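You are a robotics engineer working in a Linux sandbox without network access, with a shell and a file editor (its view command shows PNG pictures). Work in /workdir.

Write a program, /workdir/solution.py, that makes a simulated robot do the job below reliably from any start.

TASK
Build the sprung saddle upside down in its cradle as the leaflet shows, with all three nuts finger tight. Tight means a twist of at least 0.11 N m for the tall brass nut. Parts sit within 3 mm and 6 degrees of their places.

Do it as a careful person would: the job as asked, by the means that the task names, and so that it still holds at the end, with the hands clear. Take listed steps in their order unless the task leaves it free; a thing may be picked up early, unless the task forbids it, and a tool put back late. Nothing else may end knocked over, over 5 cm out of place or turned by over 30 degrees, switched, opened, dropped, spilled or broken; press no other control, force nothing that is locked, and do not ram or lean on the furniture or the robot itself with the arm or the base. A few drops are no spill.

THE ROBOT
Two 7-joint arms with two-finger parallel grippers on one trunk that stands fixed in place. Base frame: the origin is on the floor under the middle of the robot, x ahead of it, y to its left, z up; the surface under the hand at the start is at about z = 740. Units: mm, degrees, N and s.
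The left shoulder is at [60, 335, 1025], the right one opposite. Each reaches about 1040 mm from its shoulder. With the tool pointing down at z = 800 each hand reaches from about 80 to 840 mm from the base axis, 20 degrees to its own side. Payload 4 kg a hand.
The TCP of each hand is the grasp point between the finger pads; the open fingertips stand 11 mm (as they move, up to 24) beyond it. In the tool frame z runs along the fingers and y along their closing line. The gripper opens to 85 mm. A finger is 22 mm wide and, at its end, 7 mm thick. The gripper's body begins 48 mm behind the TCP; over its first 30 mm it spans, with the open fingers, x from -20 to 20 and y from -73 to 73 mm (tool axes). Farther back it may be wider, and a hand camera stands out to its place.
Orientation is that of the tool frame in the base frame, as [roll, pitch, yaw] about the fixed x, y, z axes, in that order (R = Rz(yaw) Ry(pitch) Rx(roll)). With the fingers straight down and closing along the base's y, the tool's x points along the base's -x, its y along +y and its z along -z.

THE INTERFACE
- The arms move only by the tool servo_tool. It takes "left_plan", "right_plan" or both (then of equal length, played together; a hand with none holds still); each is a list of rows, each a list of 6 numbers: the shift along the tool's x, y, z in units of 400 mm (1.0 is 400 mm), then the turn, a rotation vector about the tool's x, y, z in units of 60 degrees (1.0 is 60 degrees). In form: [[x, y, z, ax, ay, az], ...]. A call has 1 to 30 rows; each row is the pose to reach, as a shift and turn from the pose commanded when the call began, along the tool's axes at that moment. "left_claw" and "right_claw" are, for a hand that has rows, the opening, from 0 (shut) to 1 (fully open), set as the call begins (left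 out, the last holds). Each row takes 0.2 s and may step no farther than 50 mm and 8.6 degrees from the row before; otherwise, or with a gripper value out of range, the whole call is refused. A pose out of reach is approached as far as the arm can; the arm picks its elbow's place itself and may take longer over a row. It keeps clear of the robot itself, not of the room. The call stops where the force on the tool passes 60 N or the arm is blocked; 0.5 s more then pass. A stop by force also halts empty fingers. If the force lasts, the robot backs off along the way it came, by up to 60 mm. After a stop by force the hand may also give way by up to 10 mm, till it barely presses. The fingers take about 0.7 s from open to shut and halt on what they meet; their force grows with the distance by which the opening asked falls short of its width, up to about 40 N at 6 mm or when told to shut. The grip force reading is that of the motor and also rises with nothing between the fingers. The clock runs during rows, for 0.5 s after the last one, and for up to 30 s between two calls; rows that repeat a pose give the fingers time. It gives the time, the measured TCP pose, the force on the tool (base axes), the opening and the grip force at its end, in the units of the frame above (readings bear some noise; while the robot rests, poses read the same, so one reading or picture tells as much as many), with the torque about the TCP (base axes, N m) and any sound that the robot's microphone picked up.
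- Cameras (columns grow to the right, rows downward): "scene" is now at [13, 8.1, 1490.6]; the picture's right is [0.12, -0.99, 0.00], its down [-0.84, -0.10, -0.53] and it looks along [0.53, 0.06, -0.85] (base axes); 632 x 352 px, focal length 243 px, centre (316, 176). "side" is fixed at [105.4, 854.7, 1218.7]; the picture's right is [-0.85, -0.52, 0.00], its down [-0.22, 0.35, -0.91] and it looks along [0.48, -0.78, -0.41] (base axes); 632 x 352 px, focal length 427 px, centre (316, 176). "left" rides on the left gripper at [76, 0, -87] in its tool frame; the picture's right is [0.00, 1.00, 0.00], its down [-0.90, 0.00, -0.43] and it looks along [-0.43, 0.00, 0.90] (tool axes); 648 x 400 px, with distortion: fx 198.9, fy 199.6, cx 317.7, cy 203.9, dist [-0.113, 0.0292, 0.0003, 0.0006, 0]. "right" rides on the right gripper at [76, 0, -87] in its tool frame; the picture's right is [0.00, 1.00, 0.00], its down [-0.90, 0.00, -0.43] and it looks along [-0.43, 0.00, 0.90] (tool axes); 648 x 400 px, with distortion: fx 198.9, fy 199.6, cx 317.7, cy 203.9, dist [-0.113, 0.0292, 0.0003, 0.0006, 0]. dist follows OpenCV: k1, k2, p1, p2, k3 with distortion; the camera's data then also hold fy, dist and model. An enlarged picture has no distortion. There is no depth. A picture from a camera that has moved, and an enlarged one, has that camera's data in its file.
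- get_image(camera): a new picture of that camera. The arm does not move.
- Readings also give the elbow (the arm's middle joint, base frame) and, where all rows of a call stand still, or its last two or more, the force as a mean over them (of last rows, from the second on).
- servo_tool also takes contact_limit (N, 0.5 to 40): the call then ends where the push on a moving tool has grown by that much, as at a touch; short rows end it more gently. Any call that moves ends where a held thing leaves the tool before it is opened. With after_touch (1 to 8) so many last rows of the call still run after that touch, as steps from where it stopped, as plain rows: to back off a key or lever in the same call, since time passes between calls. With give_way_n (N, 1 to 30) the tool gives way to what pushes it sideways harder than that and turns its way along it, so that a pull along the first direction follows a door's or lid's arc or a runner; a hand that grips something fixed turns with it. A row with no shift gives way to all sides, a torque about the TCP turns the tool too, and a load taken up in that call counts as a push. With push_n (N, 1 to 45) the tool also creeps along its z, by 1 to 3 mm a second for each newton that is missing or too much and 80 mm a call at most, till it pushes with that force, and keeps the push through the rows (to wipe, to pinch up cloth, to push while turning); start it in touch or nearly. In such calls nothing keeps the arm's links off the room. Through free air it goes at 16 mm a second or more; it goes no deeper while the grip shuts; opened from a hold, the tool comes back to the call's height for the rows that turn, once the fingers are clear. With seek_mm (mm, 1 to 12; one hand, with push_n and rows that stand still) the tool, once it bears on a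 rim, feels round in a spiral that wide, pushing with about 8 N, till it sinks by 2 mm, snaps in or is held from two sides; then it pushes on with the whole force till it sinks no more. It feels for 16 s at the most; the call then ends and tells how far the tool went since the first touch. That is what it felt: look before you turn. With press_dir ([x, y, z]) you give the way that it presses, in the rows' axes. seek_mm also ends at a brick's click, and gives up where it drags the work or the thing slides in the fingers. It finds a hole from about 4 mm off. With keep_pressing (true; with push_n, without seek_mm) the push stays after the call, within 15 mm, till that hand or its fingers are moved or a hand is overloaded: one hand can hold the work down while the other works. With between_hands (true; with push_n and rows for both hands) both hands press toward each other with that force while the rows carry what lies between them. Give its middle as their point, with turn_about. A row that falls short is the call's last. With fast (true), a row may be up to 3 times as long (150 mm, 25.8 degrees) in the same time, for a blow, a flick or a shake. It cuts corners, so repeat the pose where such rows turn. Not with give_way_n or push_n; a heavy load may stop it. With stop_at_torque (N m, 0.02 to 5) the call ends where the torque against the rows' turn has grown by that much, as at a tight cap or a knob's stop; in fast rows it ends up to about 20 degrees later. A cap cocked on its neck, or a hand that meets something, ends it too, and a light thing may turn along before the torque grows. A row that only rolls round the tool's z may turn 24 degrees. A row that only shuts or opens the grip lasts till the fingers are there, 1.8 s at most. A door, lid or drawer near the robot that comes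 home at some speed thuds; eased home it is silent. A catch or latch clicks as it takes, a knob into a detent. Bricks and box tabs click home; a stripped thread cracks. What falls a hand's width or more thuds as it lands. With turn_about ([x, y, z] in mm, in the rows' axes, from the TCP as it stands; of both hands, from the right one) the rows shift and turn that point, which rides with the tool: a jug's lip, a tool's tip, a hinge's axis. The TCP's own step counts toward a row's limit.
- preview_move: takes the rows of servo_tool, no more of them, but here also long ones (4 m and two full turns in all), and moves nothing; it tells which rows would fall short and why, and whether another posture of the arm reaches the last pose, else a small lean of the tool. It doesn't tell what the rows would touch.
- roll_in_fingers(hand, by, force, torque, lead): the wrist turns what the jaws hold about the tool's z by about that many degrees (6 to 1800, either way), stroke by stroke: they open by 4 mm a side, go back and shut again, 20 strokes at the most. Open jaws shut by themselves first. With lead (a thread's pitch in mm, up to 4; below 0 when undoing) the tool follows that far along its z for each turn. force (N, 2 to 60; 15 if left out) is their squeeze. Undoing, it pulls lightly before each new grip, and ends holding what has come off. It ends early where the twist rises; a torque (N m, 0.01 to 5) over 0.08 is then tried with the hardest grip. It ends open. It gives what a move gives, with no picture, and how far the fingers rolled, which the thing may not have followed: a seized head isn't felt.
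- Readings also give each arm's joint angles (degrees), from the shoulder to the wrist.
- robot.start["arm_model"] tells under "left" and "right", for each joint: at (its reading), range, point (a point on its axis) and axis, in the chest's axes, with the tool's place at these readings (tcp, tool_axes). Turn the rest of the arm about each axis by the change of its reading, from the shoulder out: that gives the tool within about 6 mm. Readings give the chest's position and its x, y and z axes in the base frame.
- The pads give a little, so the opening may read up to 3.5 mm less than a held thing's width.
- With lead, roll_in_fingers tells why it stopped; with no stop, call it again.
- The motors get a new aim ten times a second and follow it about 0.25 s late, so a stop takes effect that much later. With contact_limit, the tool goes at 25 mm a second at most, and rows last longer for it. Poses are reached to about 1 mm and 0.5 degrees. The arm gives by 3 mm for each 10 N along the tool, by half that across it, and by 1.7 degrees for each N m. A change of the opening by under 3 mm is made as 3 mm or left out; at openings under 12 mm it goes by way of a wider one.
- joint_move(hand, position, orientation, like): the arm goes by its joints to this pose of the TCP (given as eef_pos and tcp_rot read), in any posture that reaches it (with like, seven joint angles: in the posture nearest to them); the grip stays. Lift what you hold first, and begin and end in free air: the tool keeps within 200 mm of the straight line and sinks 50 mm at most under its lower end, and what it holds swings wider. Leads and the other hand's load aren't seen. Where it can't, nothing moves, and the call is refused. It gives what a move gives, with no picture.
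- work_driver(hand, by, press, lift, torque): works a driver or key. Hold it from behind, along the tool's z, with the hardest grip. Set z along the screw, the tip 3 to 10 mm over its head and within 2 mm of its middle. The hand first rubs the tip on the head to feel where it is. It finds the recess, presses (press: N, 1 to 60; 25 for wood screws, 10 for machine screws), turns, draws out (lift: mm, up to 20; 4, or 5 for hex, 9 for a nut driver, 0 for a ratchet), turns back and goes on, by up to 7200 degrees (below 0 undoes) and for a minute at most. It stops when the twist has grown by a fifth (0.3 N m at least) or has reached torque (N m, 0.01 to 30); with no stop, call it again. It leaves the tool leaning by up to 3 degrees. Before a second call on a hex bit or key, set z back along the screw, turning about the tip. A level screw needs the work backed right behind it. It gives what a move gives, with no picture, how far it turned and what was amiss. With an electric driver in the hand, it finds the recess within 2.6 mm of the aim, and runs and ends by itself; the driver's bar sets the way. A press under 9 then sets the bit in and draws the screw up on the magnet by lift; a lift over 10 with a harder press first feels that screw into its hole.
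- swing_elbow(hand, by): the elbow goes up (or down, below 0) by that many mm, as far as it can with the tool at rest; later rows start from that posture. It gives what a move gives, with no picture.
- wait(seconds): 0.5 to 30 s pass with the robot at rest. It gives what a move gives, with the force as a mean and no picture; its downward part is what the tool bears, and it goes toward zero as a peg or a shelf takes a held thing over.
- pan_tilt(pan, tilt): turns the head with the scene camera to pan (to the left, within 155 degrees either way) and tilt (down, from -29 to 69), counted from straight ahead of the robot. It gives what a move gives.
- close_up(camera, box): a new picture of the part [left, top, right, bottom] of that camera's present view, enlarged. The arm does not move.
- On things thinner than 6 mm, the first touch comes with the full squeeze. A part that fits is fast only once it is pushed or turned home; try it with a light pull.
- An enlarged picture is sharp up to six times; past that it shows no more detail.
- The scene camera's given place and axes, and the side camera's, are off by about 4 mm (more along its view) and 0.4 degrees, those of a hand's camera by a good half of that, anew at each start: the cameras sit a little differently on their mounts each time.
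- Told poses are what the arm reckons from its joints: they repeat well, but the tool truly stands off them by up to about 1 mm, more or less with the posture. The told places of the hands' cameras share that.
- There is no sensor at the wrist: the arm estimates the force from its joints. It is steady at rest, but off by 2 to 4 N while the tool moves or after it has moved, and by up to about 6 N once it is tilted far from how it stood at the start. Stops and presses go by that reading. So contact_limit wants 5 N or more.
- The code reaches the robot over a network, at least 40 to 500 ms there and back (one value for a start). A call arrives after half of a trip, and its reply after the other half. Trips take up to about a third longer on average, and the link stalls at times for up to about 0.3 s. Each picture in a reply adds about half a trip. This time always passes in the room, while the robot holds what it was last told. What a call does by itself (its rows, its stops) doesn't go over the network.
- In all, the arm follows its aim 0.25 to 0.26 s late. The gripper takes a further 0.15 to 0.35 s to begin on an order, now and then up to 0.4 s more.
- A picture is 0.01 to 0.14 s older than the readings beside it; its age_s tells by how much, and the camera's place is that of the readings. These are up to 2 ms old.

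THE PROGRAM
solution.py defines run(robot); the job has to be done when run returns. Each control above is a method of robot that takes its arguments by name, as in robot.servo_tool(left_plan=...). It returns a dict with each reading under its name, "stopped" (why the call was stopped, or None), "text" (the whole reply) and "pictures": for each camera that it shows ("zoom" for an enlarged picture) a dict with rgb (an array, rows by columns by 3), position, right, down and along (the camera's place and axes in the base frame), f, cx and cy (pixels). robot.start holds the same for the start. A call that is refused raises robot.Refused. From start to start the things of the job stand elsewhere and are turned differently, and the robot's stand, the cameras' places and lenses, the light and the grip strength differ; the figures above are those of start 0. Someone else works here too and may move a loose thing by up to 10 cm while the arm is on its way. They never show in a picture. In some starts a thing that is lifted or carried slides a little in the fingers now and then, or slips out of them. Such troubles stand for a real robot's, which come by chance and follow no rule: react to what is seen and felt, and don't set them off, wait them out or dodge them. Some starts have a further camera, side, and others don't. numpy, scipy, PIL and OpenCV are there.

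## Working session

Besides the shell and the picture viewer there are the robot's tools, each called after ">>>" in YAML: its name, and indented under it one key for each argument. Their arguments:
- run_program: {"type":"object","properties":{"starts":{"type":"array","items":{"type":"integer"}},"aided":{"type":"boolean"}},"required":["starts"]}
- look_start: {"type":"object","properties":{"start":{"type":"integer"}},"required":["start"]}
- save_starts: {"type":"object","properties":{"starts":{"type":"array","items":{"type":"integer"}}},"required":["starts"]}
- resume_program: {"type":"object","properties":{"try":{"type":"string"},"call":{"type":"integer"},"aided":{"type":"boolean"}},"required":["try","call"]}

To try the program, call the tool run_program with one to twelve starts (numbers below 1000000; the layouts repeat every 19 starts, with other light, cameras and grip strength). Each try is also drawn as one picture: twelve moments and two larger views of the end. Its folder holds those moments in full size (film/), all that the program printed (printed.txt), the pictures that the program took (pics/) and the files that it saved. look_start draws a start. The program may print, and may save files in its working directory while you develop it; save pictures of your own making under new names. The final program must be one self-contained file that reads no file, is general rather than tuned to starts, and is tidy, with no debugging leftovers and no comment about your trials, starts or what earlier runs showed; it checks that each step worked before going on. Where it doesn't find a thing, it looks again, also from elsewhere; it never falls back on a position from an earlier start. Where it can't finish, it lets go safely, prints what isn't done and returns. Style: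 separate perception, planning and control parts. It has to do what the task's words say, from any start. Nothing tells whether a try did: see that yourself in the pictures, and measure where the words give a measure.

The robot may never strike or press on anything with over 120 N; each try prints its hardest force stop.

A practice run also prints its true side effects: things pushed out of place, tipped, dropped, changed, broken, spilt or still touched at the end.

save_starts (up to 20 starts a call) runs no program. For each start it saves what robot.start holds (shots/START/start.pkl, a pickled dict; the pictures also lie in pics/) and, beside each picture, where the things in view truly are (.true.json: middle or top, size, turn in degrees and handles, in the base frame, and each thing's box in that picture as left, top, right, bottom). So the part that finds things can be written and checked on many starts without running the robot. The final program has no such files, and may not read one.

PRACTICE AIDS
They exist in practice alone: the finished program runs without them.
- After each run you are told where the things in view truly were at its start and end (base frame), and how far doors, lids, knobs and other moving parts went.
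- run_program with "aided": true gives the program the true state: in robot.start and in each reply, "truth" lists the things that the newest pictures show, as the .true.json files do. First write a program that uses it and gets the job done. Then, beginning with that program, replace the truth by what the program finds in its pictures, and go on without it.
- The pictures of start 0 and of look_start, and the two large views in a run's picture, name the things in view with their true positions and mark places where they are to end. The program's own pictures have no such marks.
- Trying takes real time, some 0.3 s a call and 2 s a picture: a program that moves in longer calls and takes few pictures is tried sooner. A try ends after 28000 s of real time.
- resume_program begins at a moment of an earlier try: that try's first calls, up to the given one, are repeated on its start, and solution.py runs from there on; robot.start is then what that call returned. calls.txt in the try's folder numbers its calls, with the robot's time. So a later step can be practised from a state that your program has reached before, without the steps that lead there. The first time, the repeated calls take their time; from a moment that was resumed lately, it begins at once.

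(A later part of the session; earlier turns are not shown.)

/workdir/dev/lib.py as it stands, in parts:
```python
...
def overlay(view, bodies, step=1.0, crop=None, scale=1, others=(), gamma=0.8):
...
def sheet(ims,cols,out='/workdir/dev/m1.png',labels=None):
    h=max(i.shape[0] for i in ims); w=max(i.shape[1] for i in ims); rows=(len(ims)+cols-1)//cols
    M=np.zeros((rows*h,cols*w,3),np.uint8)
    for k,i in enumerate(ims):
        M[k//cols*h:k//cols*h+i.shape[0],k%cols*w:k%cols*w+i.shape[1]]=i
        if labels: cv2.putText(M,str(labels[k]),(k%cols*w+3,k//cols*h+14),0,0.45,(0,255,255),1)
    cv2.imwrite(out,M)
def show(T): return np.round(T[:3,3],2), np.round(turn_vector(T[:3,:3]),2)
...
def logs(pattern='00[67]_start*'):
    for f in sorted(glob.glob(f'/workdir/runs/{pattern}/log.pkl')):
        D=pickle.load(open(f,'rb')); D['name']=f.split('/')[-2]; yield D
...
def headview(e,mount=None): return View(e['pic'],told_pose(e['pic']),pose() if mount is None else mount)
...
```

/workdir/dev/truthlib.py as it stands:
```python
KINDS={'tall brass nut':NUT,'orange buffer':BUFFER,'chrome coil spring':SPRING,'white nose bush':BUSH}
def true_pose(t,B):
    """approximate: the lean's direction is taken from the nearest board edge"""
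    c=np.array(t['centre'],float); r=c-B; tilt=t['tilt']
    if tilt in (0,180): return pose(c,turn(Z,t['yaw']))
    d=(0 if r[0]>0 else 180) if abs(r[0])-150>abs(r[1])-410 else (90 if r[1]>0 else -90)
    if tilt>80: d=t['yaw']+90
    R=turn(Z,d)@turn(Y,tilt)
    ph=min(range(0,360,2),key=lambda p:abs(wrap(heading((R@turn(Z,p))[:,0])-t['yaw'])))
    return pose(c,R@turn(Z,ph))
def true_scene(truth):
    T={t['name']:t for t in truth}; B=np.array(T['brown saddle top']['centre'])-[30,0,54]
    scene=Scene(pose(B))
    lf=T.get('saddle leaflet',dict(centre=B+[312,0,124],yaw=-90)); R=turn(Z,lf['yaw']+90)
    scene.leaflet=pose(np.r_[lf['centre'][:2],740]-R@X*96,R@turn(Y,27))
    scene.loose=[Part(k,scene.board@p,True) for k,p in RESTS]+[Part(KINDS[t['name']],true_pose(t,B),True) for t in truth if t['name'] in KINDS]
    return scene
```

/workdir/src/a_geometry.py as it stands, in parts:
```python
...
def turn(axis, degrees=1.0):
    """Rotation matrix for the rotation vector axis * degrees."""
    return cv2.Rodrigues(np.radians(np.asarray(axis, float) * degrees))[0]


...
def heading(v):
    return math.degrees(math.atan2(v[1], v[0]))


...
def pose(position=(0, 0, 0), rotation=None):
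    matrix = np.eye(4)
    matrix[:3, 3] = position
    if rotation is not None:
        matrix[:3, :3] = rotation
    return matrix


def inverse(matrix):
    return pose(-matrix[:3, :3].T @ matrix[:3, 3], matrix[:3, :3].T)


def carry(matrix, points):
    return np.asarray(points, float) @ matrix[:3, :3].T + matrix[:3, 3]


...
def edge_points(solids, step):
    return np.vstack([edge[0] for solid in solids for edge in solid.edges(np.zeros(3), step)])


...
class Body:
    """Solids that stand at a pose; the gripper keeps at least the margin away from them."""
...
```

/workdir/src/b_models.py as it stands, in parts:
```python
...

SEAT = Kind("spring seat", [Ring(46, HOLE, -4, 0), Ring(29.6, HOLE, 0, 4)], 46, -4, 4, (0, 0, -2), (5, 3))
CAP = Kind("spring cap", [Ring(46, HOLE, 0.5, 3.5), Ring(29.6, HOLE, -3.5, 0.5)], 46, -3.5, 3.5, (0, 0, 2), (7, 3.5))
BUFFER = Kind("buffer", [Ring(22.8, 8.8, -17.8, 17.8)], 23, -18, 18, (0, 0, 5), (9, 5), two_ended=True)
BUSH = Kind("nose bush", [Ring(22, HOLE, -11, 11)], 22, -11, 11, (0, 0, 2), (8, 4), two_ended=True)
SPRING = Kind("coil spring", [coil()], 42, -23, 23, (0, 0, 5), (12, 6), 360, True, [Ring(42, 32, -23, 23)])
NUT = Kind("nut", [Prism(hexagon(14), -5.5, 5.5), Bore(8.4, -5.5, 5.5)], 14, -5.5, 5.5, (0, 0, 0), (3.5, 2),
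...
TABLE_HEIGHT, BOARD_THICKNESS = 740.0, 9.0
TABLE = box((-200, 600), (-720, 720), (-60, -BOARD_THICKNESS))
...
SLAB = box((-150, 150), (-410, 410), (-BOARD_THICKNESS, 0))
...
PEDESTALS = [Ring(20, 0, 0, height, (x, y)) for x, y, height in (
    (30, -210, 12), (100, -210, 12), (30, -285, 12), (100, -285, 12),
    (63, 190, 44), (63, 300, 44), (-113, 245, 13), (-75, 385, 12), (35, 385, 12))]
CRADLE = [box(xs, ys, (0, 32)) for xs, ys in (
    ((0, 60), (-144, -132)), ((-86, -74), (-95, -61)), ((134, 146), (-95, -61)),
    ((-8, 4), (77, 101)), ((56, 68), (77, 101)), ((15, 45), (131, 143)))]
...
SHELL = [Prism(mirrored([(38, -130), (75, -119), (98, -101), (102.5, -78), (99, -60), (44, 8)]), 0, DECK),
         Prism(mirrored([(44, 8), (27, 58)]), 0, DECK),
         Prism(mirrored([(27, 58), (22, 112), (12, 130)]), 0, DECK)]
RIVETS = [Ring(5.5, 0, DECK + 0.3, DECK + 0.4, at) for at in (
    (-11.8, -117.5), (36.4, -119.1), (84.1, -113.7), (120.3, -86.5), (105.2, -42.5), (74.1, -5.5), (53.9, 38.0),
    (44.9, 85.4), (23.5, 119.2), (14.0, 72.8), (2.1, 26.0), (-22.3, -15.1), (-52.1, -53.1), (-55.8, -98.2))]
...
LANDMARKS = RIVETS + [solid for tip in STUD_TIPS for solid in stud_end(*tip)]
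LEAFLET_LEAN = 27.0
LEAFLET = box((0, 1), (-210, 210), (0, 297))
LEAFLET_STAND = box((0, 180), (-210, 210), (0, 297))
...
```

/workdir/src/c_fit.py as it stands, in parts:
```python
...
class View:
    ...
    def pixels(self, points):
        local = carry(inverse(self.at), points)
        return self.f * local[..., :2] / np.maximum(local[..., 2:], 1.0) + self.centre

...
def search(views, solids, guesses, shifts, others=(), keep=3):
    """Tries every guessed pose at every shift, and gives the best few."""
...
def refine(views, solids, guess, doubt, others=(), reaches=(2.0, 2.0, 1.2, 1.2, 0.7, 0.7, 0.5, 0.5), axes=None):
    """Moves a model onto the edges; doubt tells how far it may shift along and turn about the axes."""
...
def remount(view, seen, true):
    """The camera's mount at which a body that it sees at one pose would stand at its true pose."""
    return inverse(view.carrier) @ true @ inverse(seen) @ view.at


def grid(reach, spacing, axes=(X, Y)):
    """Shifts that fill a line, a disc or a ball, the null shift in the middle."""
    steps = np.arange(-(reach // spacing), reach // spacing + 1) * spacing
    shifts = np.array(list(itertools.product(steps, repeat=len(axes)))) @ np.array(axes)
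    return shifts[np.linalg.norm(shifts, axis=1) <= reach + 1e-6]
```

View /workdir/dev/m1.png

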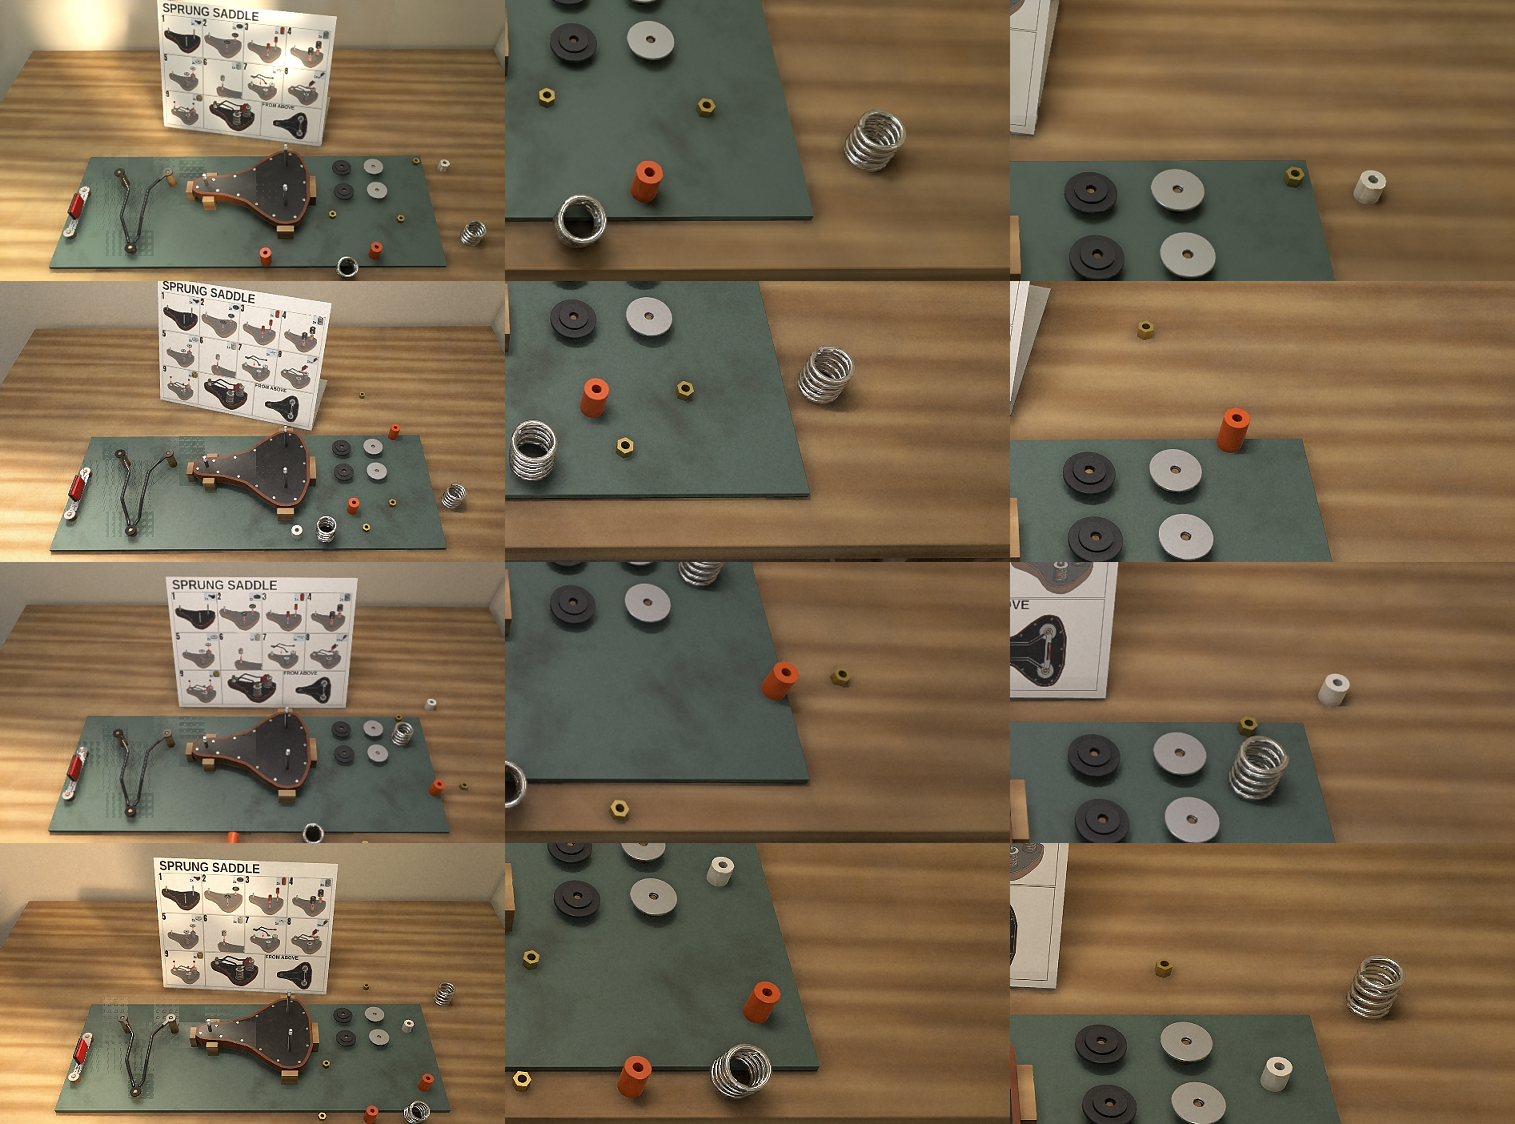

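```bash
cd /workdir/dev; cat >> ../src/d_scene.py <<'E'


def find_board(view):
    """Roughly where the job board lies, from a view of the whole table."""
    guesses = [pose((500, 0, TABLE_HEIGHT + BOARD_THICKNESS), turn(Z, yaw)) for yaw in range(-24, 25, 2)]
    rough = search([view], BOARD_OUTLINE, guesses, grid(330, 8), keep=6)
    return max((refine([view], BOARD_OUTLINE, fit.at, (9, 9, 0.1, 0.01, 0.01, 2), reaches=(12, 9, 7, 7))
                for fit in rough), key=lambda fit: fit.score)


def aim_head(view, board):
    """The head camera's mount at which it sees the job board where the board truly is."""
    rough = search([view], BOARD_OUTLINE, [board], grid(20, 2))[0]
    fit = refine([view], BOARD_OUTLINE, rough.at, (5, 5, 5, 0.3, 0.3, 0.6), reaches=(8, 6, 4, 3, 3, 2, 2))
    return remount(view, fit.at, board), fit.score


def find_leaflet(view, board):
    """Where the leaflet stands behind the board."""
    guesses = [board @ pose((210, 0, -BOARD_THICKNESS), turn(Z, yaw) @ turn(Y, LEAFLET_LEAN)) for yaw in range(-30, 31, 3)]
    rough = search([view], [LEAFLET], guesses, grid(150, 6), keep=6)
    return max((refine([view], [LEAFLET], fit.at, (6, 6, 0.1, 0.01, 0.01, 2), reaches=(10, 8, 6, 6))
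                for fit in rough), key=lambda fit: fit.score)
E
python3 - <<'E'
s=open('/workdir/src/b_models.py').read()
s=s.replace("LEAFLET_LEAN = 27.0","BOARD_OUTLINE = [SLAB, *SHELL, *CRADLE, *RIVETS]\nLEAFLET_LEAN = 27.0")
open('/workdir/src/b_models.py','w').write(s)
E
cat > t9.py <<'E'
exec(open('lib.py').read())
ims=[]
for D in logs():
    E=D['log']; B=pose(D['B']); t=time.time()
    v=headview([e for e in E if e['tag']=='head'][0]); f=find_board(v)
    b=headview([e for e in E if e['tag']=='board'][0]); 
    m,sc=aim_head(b,B); v.mount=m; b.mount=m
    l=find_leaflet(v,B); sc0=true_scene(D['truth'])
    print(D['name'],round(f.score,2),*show(inverse(B)@f.at),'|',round(sc,2),*show(m),'|',round(l.score,2),(l.at[:3,3]-sc0.leaflet[:3,3]).round(),round(heading(l.at[:3,0])-heading(sc0.leaflet[:3,0]),1),round(time.time()-t,1))
    ims+=[overlay(v,[Body(BOARD_OUTLINE,B),Body([LEAFLET],l.at),Body([TABLE],B)],step=12,scale=1.2),overlay(b,[Body(BOARD_OUTLINE,B),Body([LEAFLET],l.at)],step=8,scale=1.2)]
sheet(ims[4:10],2)
E
python3 t9.py
```

```text
006_start21 0.33 [-4.41 -3.17 -0.79] [-0.01  0.02 -0.16] | 0.68 [ 1.45  3.85 -1.63] [ 0.64 -0.22  0.17] | 0.63 [ 4. -3.  0.] 1.0 7.1
006_start28 0.3 [-3.84 -7.53 -0.24] [0.01 0.01 0.03] | 0.67 [-5.05  6.14 -7.23] [ 0.61 -0.25 -0.09] | 0.53 [ 12. -39.  -0.] 0.3 7.2
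007_start19 0.33 [1.03 0.13 0.44] [ 0.01 -0.01  0.02] | 0.66 [0.46 1.62 6.63] [-0.07 -0.14  0.21] | 0.63 [11. 39.  1.] -10.5 8.2
007_start20 0.39 [-5.01 -4.75 -0.59] [0.01 0.01 0.15] | 0.64 [-1.21  6.55 -3.29] [ 0.69 -0.16 -0.13] | 0.59 [ 2. 25. -0.] 5.8 8.5
007_start22 0.36 [1.75 7.48 0.08] [-0.01  0.01  0.01] | 0.69 [-0.74  8.87  0.69] [ 0.46  0.36 -0.02] | 0.6 [18.  7. -0.] -0.0 8.3
007_start23 0.27 [ 2.03 -0.15  0.1 ] [-0.02 -0.01  1.33] | 0.66 [ 0.63  5.4  -2.17] [-0.02 -0.14  0.35] | 0.64 [13. 59.  0.] -15.3 7.2
007_start24 0.36 [-4.17  8.3  -0.26] [0.01 0.01 0.16] | 0.67 [ 1.15  6.41 -2.39] [0.62 0.5  0.02] | 0.64 [4. 2. 1.] -0.6 8.7
007_start25 0.33 [-5.99 -3.57  0.33] [-0.01  0.    0.08] | 0.67 [-1.25  4.32  7.27] [ 0.51 -0.13  0.39] | 0.57 [14. 20. -0.] 3.5 9.1
007_start26 0.28 [1.32 3.25 0.59] [ 0.   -0.01  0.31] | 0.64 [-0.19 -1.57  4.63] [-0.44  0.09 -0.29] | 0.59 [-32. -23.   1.] 0.1 6.9
007_start29 0.33 [6.66 0.83 0.03] [-0.01  0.01  0.  ] | 0.67 [-0.87  4.47  2.27] [-0.06 -0.07 -0.03] | 0.57 [-24.   2.  -0.] -0.8 9.0
007_start31 0.4 [-7.37 -7.5  -0.46] [0.01 0.03 0.26] | 0.68 [-1.51  3.08 -1.28] [ 0.57 -0.4   0.1 ] | 0.52 [  3. -39.   1.] 13.2 8.9
007_start35 0.31 [-10.17  -4.99   0.34] [-0.01 -0.02  0.09] | 0.66 [-4.94  1.26  6.94] [ 0.5  -0.03  0.02] | 0.6 [-12.  30.  -0.] -3.3 7.8
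```

View /workdir/dev/m1.png

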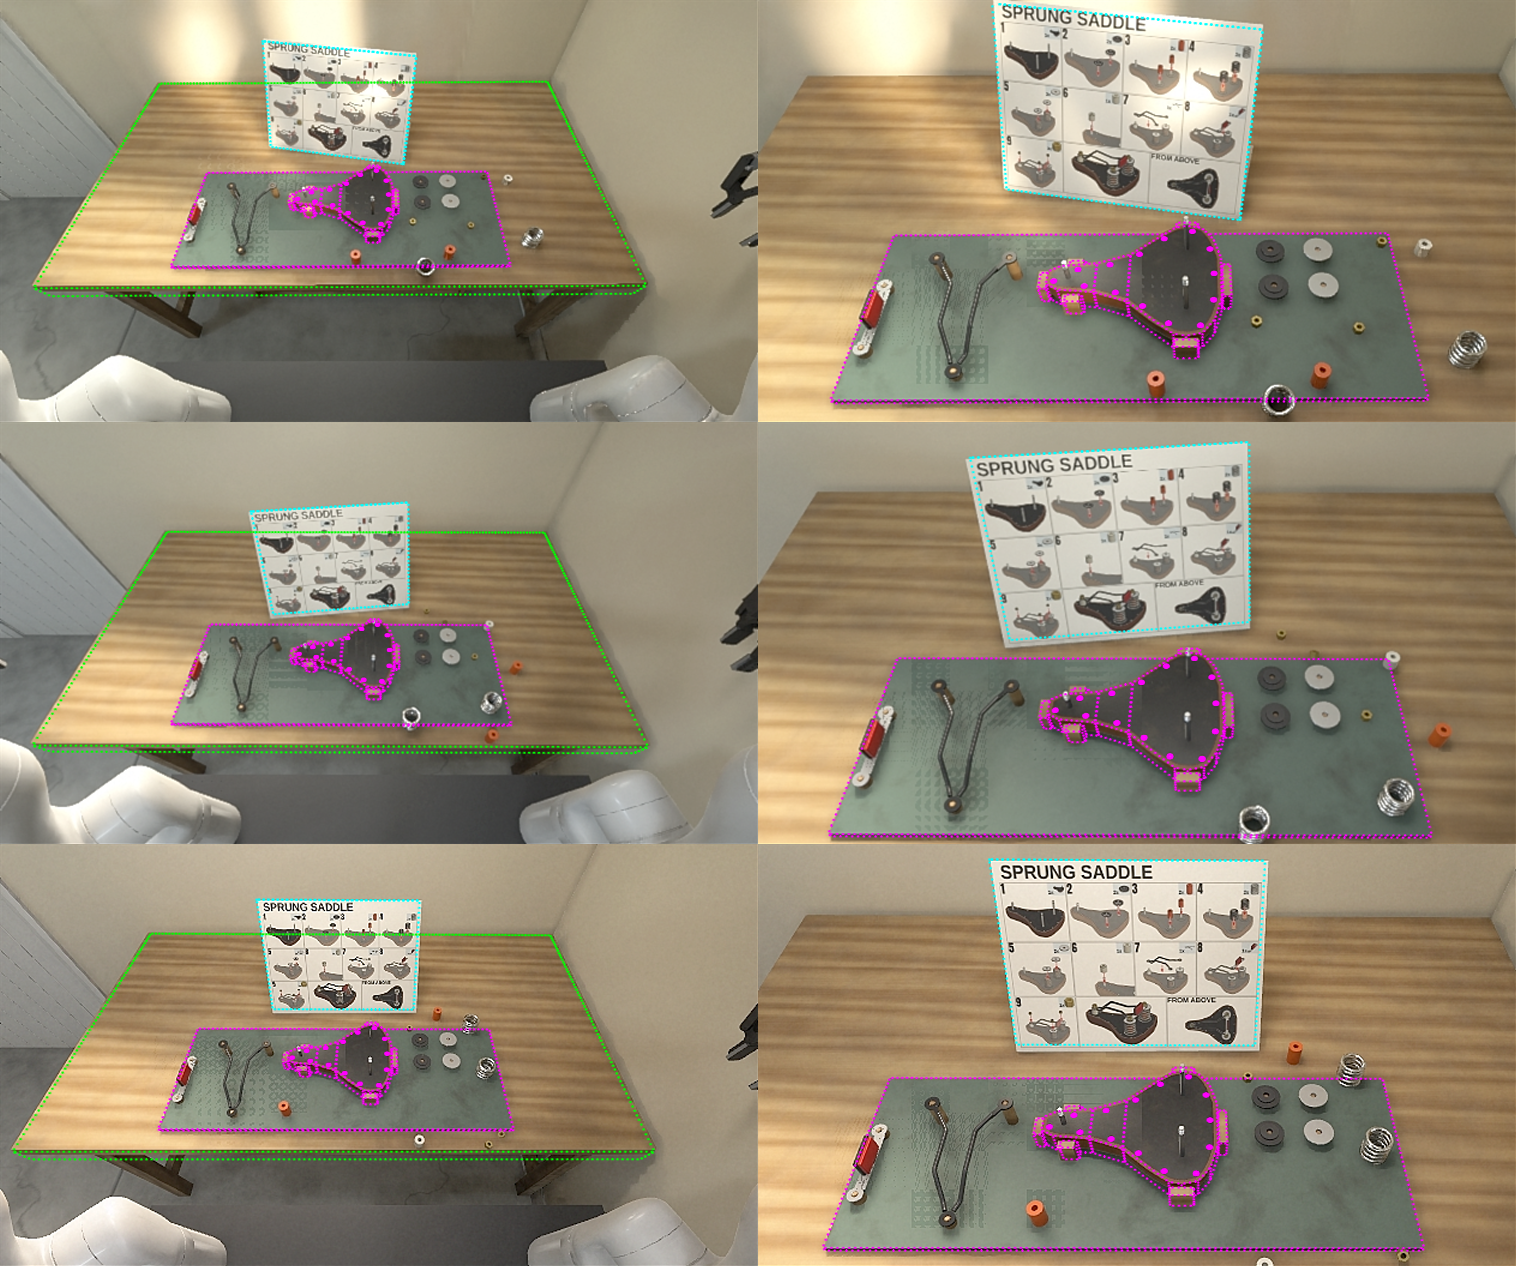

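```bash
cd /workdir/dev; python3 - <<'E'
s=open('/workdir/src/b_models.py').read()
s=s.replace("BOARD_OUTLINE = [SLAB, *SHELL, *CRADLE, *RIVETS]","BOARD_OUTLINE = [SLAB, *SHELL, *CRADLE]")
open('/workdir/src/b_models.py','w').write(s)
s=open('/workdir/src/d_scene.py').read()
s=s.replace("refine([view], BOARD_OUTLINE, rough.at, (5, 5, 5,","refine([view], BOARD_OUTLINE + RIVETS, rough.at, (5, 5, 5,")
open('/workdir/src/d_scene.py','w').write(s)
E
cat > t9.py <<'E'
exec(open('lib.py').read())
ims=[]; HM={}
for D in logs():
    E=D['log']; B=pose(D['B']); t=time.time()
    v=headview([e for e in E if e['tag']=='head'][0]); f=find_board(v); t1=time.time()-t
    b=headview([e for e in E if e['tag']=='board'][0]); 
    m,sc=aim_head(b,B); v.mount=m; b.mount=m; t2=time.time()-t
    l=find_leaflet(v,B); HM[D['name']]=(m,l.at)
    print(D['name'],round(f.score,2),*show(inverse(B)@f.at),'|',round(sc,2),'|',round(l.score,2),round(t1,1),round(t2,1),round(time.time()-t,1))
pickle.dump(HM,open('headmounts.pkl','wb'))
E
python3 t9.py; cat > t10.py <<'E'
exec(open('lib.py').read())
HM=pickle.load(open('headmounts.pkl','rb'))
def sil(v,solids,at,shrink=0):
    m=np.zeros(v.rgb.shape[:2],np.uint8)
    for s in solids:
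        p=v.pixels(carry(at,edge_points([s],4 if not isinstance(s,Prism) else 10)))
        cv2.fillConvexPoly(m,cv2.convexHull(np.clip(p,-3e3,3e3).round().astype(np.int32)),1)
    return cv2.erode(m,np.ones((2*shrink+1,)*2,np.uint8))>0
W=np.full((900,1400,3),255,np.uint8); cols={'nut':(0,200,200),'buffer':(0,100,255),'nose bush':(255,0,255),'coil spring':(255,200,0),'spring seat':(0,0,0),'spring cap':(255,0,0),'board':(0,160,0),'table':(30,60,120),'deck':(128,128,128)}
for D in logs():
    sc=true_scene(D['truth']); m,l=HM[D['name']]; row={}
    for e in D['log']:
        if e['tag']!='tile': continue
        v=headview(e,m); L=np.log(cv2.GaussianBlur(v.rgb.astype(np.float32),(0,0),1.2)+8); F=np.dstack([L[...,0]-L[...,1],L[...,1]-L[...,2],L[...,1]])
        board=sil(v,[SLAB],sc.board,3); table=sil(v,[TABLE],sc.board,15)&~sil(v,[SLAB],sc.board)&~sil(v,[LEAFLET_STAND],l)
        ref=np.median(F[board],0); groups=[('board',board&~sil(v,SHELL+CRADLE+PEDESTALS,sc.board)),('table',table),('deck',sil(v,SHELL,sc.board,35))]
        for p in sc.loose:
            if p.kind.name in cols:
                s=sil(v,p.kind.hull or p.kind.solids,p.at,3); groups.append((p.kind.name,s))
                big=cv2.dilate(s.astype(np.uint8),np.ones((21,21),np.uint8))>0
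                for g in groups[:3]: g[1][big]=0
        for n,s in groups:
            if s.sum()<50: continue
            X_=F[s]-ref; row.setdefault(n,[]).append(np.median(X_,0))
            for x in X_[np.random.randint(len(X_),size=60)]:
                cv2.circle(W,(int(100+x[0]*450),int(700-x[1]*450)),1,cols[n],-1); cv2.circle(W,(int(1000+x[2]*250),int(700-x[1]*450)),1,cols[n],-1)
        row.setdefault('ref',[]).append(ref)
    print(D['name'],{n:np.round(np.mean(x,0),2).tolist() for n,x in row.items() if n in('ref','table','nut','buffer','spring seat')} if 0 else ' '.join(f"{n[-6:]}{np.mean(x,0)}" for n,x in row.items() if n!='board'))
cv2.imwrite('m1.png',W)
E
python3 t10.py
```

```text
006_start21 0.46 [-4.88 -2.52 -0.98] [-0.01  0.02 -0.16] | 0.68 | 0.63 3.0 3.3 3.6
006_start28 0.48 [-4.38 -7.03 -0.22] [0.02 0.   0.06] | 0.67 | 0.53 3.1 3.4 3.9
007_start19 0.45 [1.22 0.3  0.5 ] [ 0.01 -0.02  0.01] | 0.66 | 0.63 3.9 4.1 4.5
007_start20 0.45 [-5.26 -1.84 -0.35] [0.   0.01 0.17] | 0.64 | 0.59 3.5 3.8 4.2
007_start22 0.51 [1.45 7.36 0.21] [-0.01  0.01 -0.01] | 0.69 | 0.6 3.9 4.2 4.6
007_start23 0.46 [ 7.1  -0.86 -0.03] [-0.03  0.01 -0.04] | 0.66 | 0.64 3.7 4.0 4.4
007_start24 0.49 [-4.86  9.09 -0.31] [ 0.   -0.01  0.12] | 0.67 | 0.64 3.0 3.2 3.6
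007_start25 0.46 [-6.07 -3.24  0.29] [-0.02 -0.    0.07] | 0.67 | 0.57 3.0 3.2 3.6
007_start26 0.45 [6.88 3.38 0.52] [ 0.   -0.01 -0.27] | 0.64 | 0.59 3.0 3.2 3.5
007_start29 0.49 [ 6.51  1.18 -0.06] [-0.01  0.   -0.03] | 0.67 | 0.57 3.6 3.8 4.2
007_start31 0.52 [-7.75 -6.97 -0.37] [0.   0.03 0.24] | 0.68 | 0.52 3.8 4.0 4.5
007_start35 0.51 [-10.05  -4.93   0.36] [-0.01 -0.01  0.03] | 0.66 | 0.6 3.9 4.2 4.7
006_start21 table[0.33 0.25 0.06] g seat[ 0.13 -0.09 -0.42] ng cap[ 0.14 -0.08  0.47] spring[ 0.16  0.03 -0.17] e bush[ 0.14 -0.02  0.49] nut[ 0.26  0.47 -0.02] ref[-0.05  0.2   4.69] deck[ 0.12 -0.07 -0.46] buffer[ 0.76  0.41 -0.1 ]
006_start28 table[0.33 0.24 0.09] g seat[ 0.13 -0.09 -0.44] ng cap[ 0.15 -0.07  0.43] spring[ 0.12 -0.02 -0.14] e bush[ 0.15 -0.01  0.3 ] nut[ 0.33  0.58 -0.22] ref[-0.12  0.1   4.81] deck[ 0.13 -0.07 -0.44] buffer[ 0.8   0.46 -0.36]
007_start19 table[0.33 0.24 0.07] g seat[ 0.12 -0.08 -0.44] ng cap[ 0.13 -0.05  0.53] spring[ 0.16  0.05 -0.36] buffer[ 0.86  0.44 -0.59] nut[ 0.25  0.56 -0.2 ] ref[-0.11  0.13  4.59] e bush[0.19 0.04 0.35] deck[ 0.12 -0.05 -0.52]
007_start20 table[0.33 0.24 0.12] g seat[ 0.14 -0.08 -0.42] ng cap[ 0.15 -0.05  0.53] buffer[ 0.91  0.64 -0.37] spring[ 0.13 -0.03  0.17] nut[ 0.3   0.54 -0.05] ref[-0.12  0.11  4.55] e bush[ 0.15 -0.02  0.48] deck[ 0.12 -0.05 -0.5 ]
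007_start22 table[0.33 0.24 0.1 ] g seat[ 0.13 -0.08 -0.43] ng cap[ 0.14 -0.06  0.52] spring[0.15 0.   0.02] e bush[ 0.13 -0.03  0.73] nut[ 0.27  0.48 -0.16] ref[-0.08  0.13  4.61] buffer[ 0.89  0.64 -0.5 ] deck[ 0.13 -0.05 -0.53]
007_start23 table[0.32 0.24 0.09] g seat[ 0.13 -0.08 -0.43] ng cap[ 0.15 -0.06  0.51] spring[ 0.15 -0.01  0.04] buffer[ 0.87  0.56 -0.63] nut[ 0.3   0.55 -0.12] ref[-0.09  0.1   4.69] deck[ 0.12 -0.05 -0.44] e bush[ 0.09 -0.04  0.62]
007_start24 table[0.34 0.25 0.09] g seat[ 0.13 -0.09 -0.5 ] ng cap[ 0.15 -0.05  0.46] buffer[ 0.91  0.59 -0.33] spring[0.18 0.02 0.09] e bush[0.18 0.   0.41] nut[ 0.28  0.54 -0.18] ref[-0.07  0.16  4.59] deck[ 0.12 -0.07 -0.62]
007_start25 table[0.33 0.25 0.1 ] g seat[ 0.14 -0.09 -0.48] ng cap[ 0.15 -0.06  0.44] buffer[ 0.9   0.66 -0.56] spring[0.2  0.04 0.02] e bush[ 0.16 -0.01  0.41] nut[0.26 0.49 0.13] ref[-0.11  0.1   4.67] deck[ 0.12 -0.07 -0.57]
007_start26 table[0.33 0.25 0.08] g seat[ 0.13 -0.08 -0.45] ng cap[ 0.15 -0.06  0.49] spring[ 0.16  0.03 -0.3 ] buffer[ 0.89  0.62 -0.25] nut[ 0.3   0.57 -0.17] ref[-0.09  0.08  4.57] e bush[0.18 0.03 0.4 ] deck[ 0.12 -0.06 -0.5 ]
007_start29 table[0.33 0.24 0.08] g seat[ 0.13 -0.09 -0.47] ng cap[ 0.15 -0.06  0.45] buffer[ 0.85  0.49 -0.58] spring[0.19 0.01 0.06] nut[ 0.28  0.53 -0.17] ref[-0.19  0.08  4.77] e bush[ 0.15 -0.02  0.38] deck[ 0.11 -0.06 -0.56]
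007_start31 table[0.32 0.24 0.12] g seat[ 0.12 -0.08 -0.43] ng cap[ 0.14 -0.06  0.52] spring[ 0.2   0.05 -0.36] e bush[ 0.15 -0.02  0.5 ] nut[ 0.27  0.52 -0.11] ref[-0.06  0.12  4.78] deck[ 0.11 -0.06 -0.47] buffer[ 0.7   0.29 -0.36]
007_start35 table[0.33 0.24 0.11] g seat[ 0.12 -0.08 -0.51] ng cap[ 0.14 -0.05  0.48] buffer[ 0.9   0.67 -0.53] spring[0.18 0.02 0.06] e bush[ 0.15 -0.01  0.36] nut[ 0.27  0.48 -0.12] ref[-0.06  0.17  4.56] deck[ 0.12 -0.05 -0.62]
```

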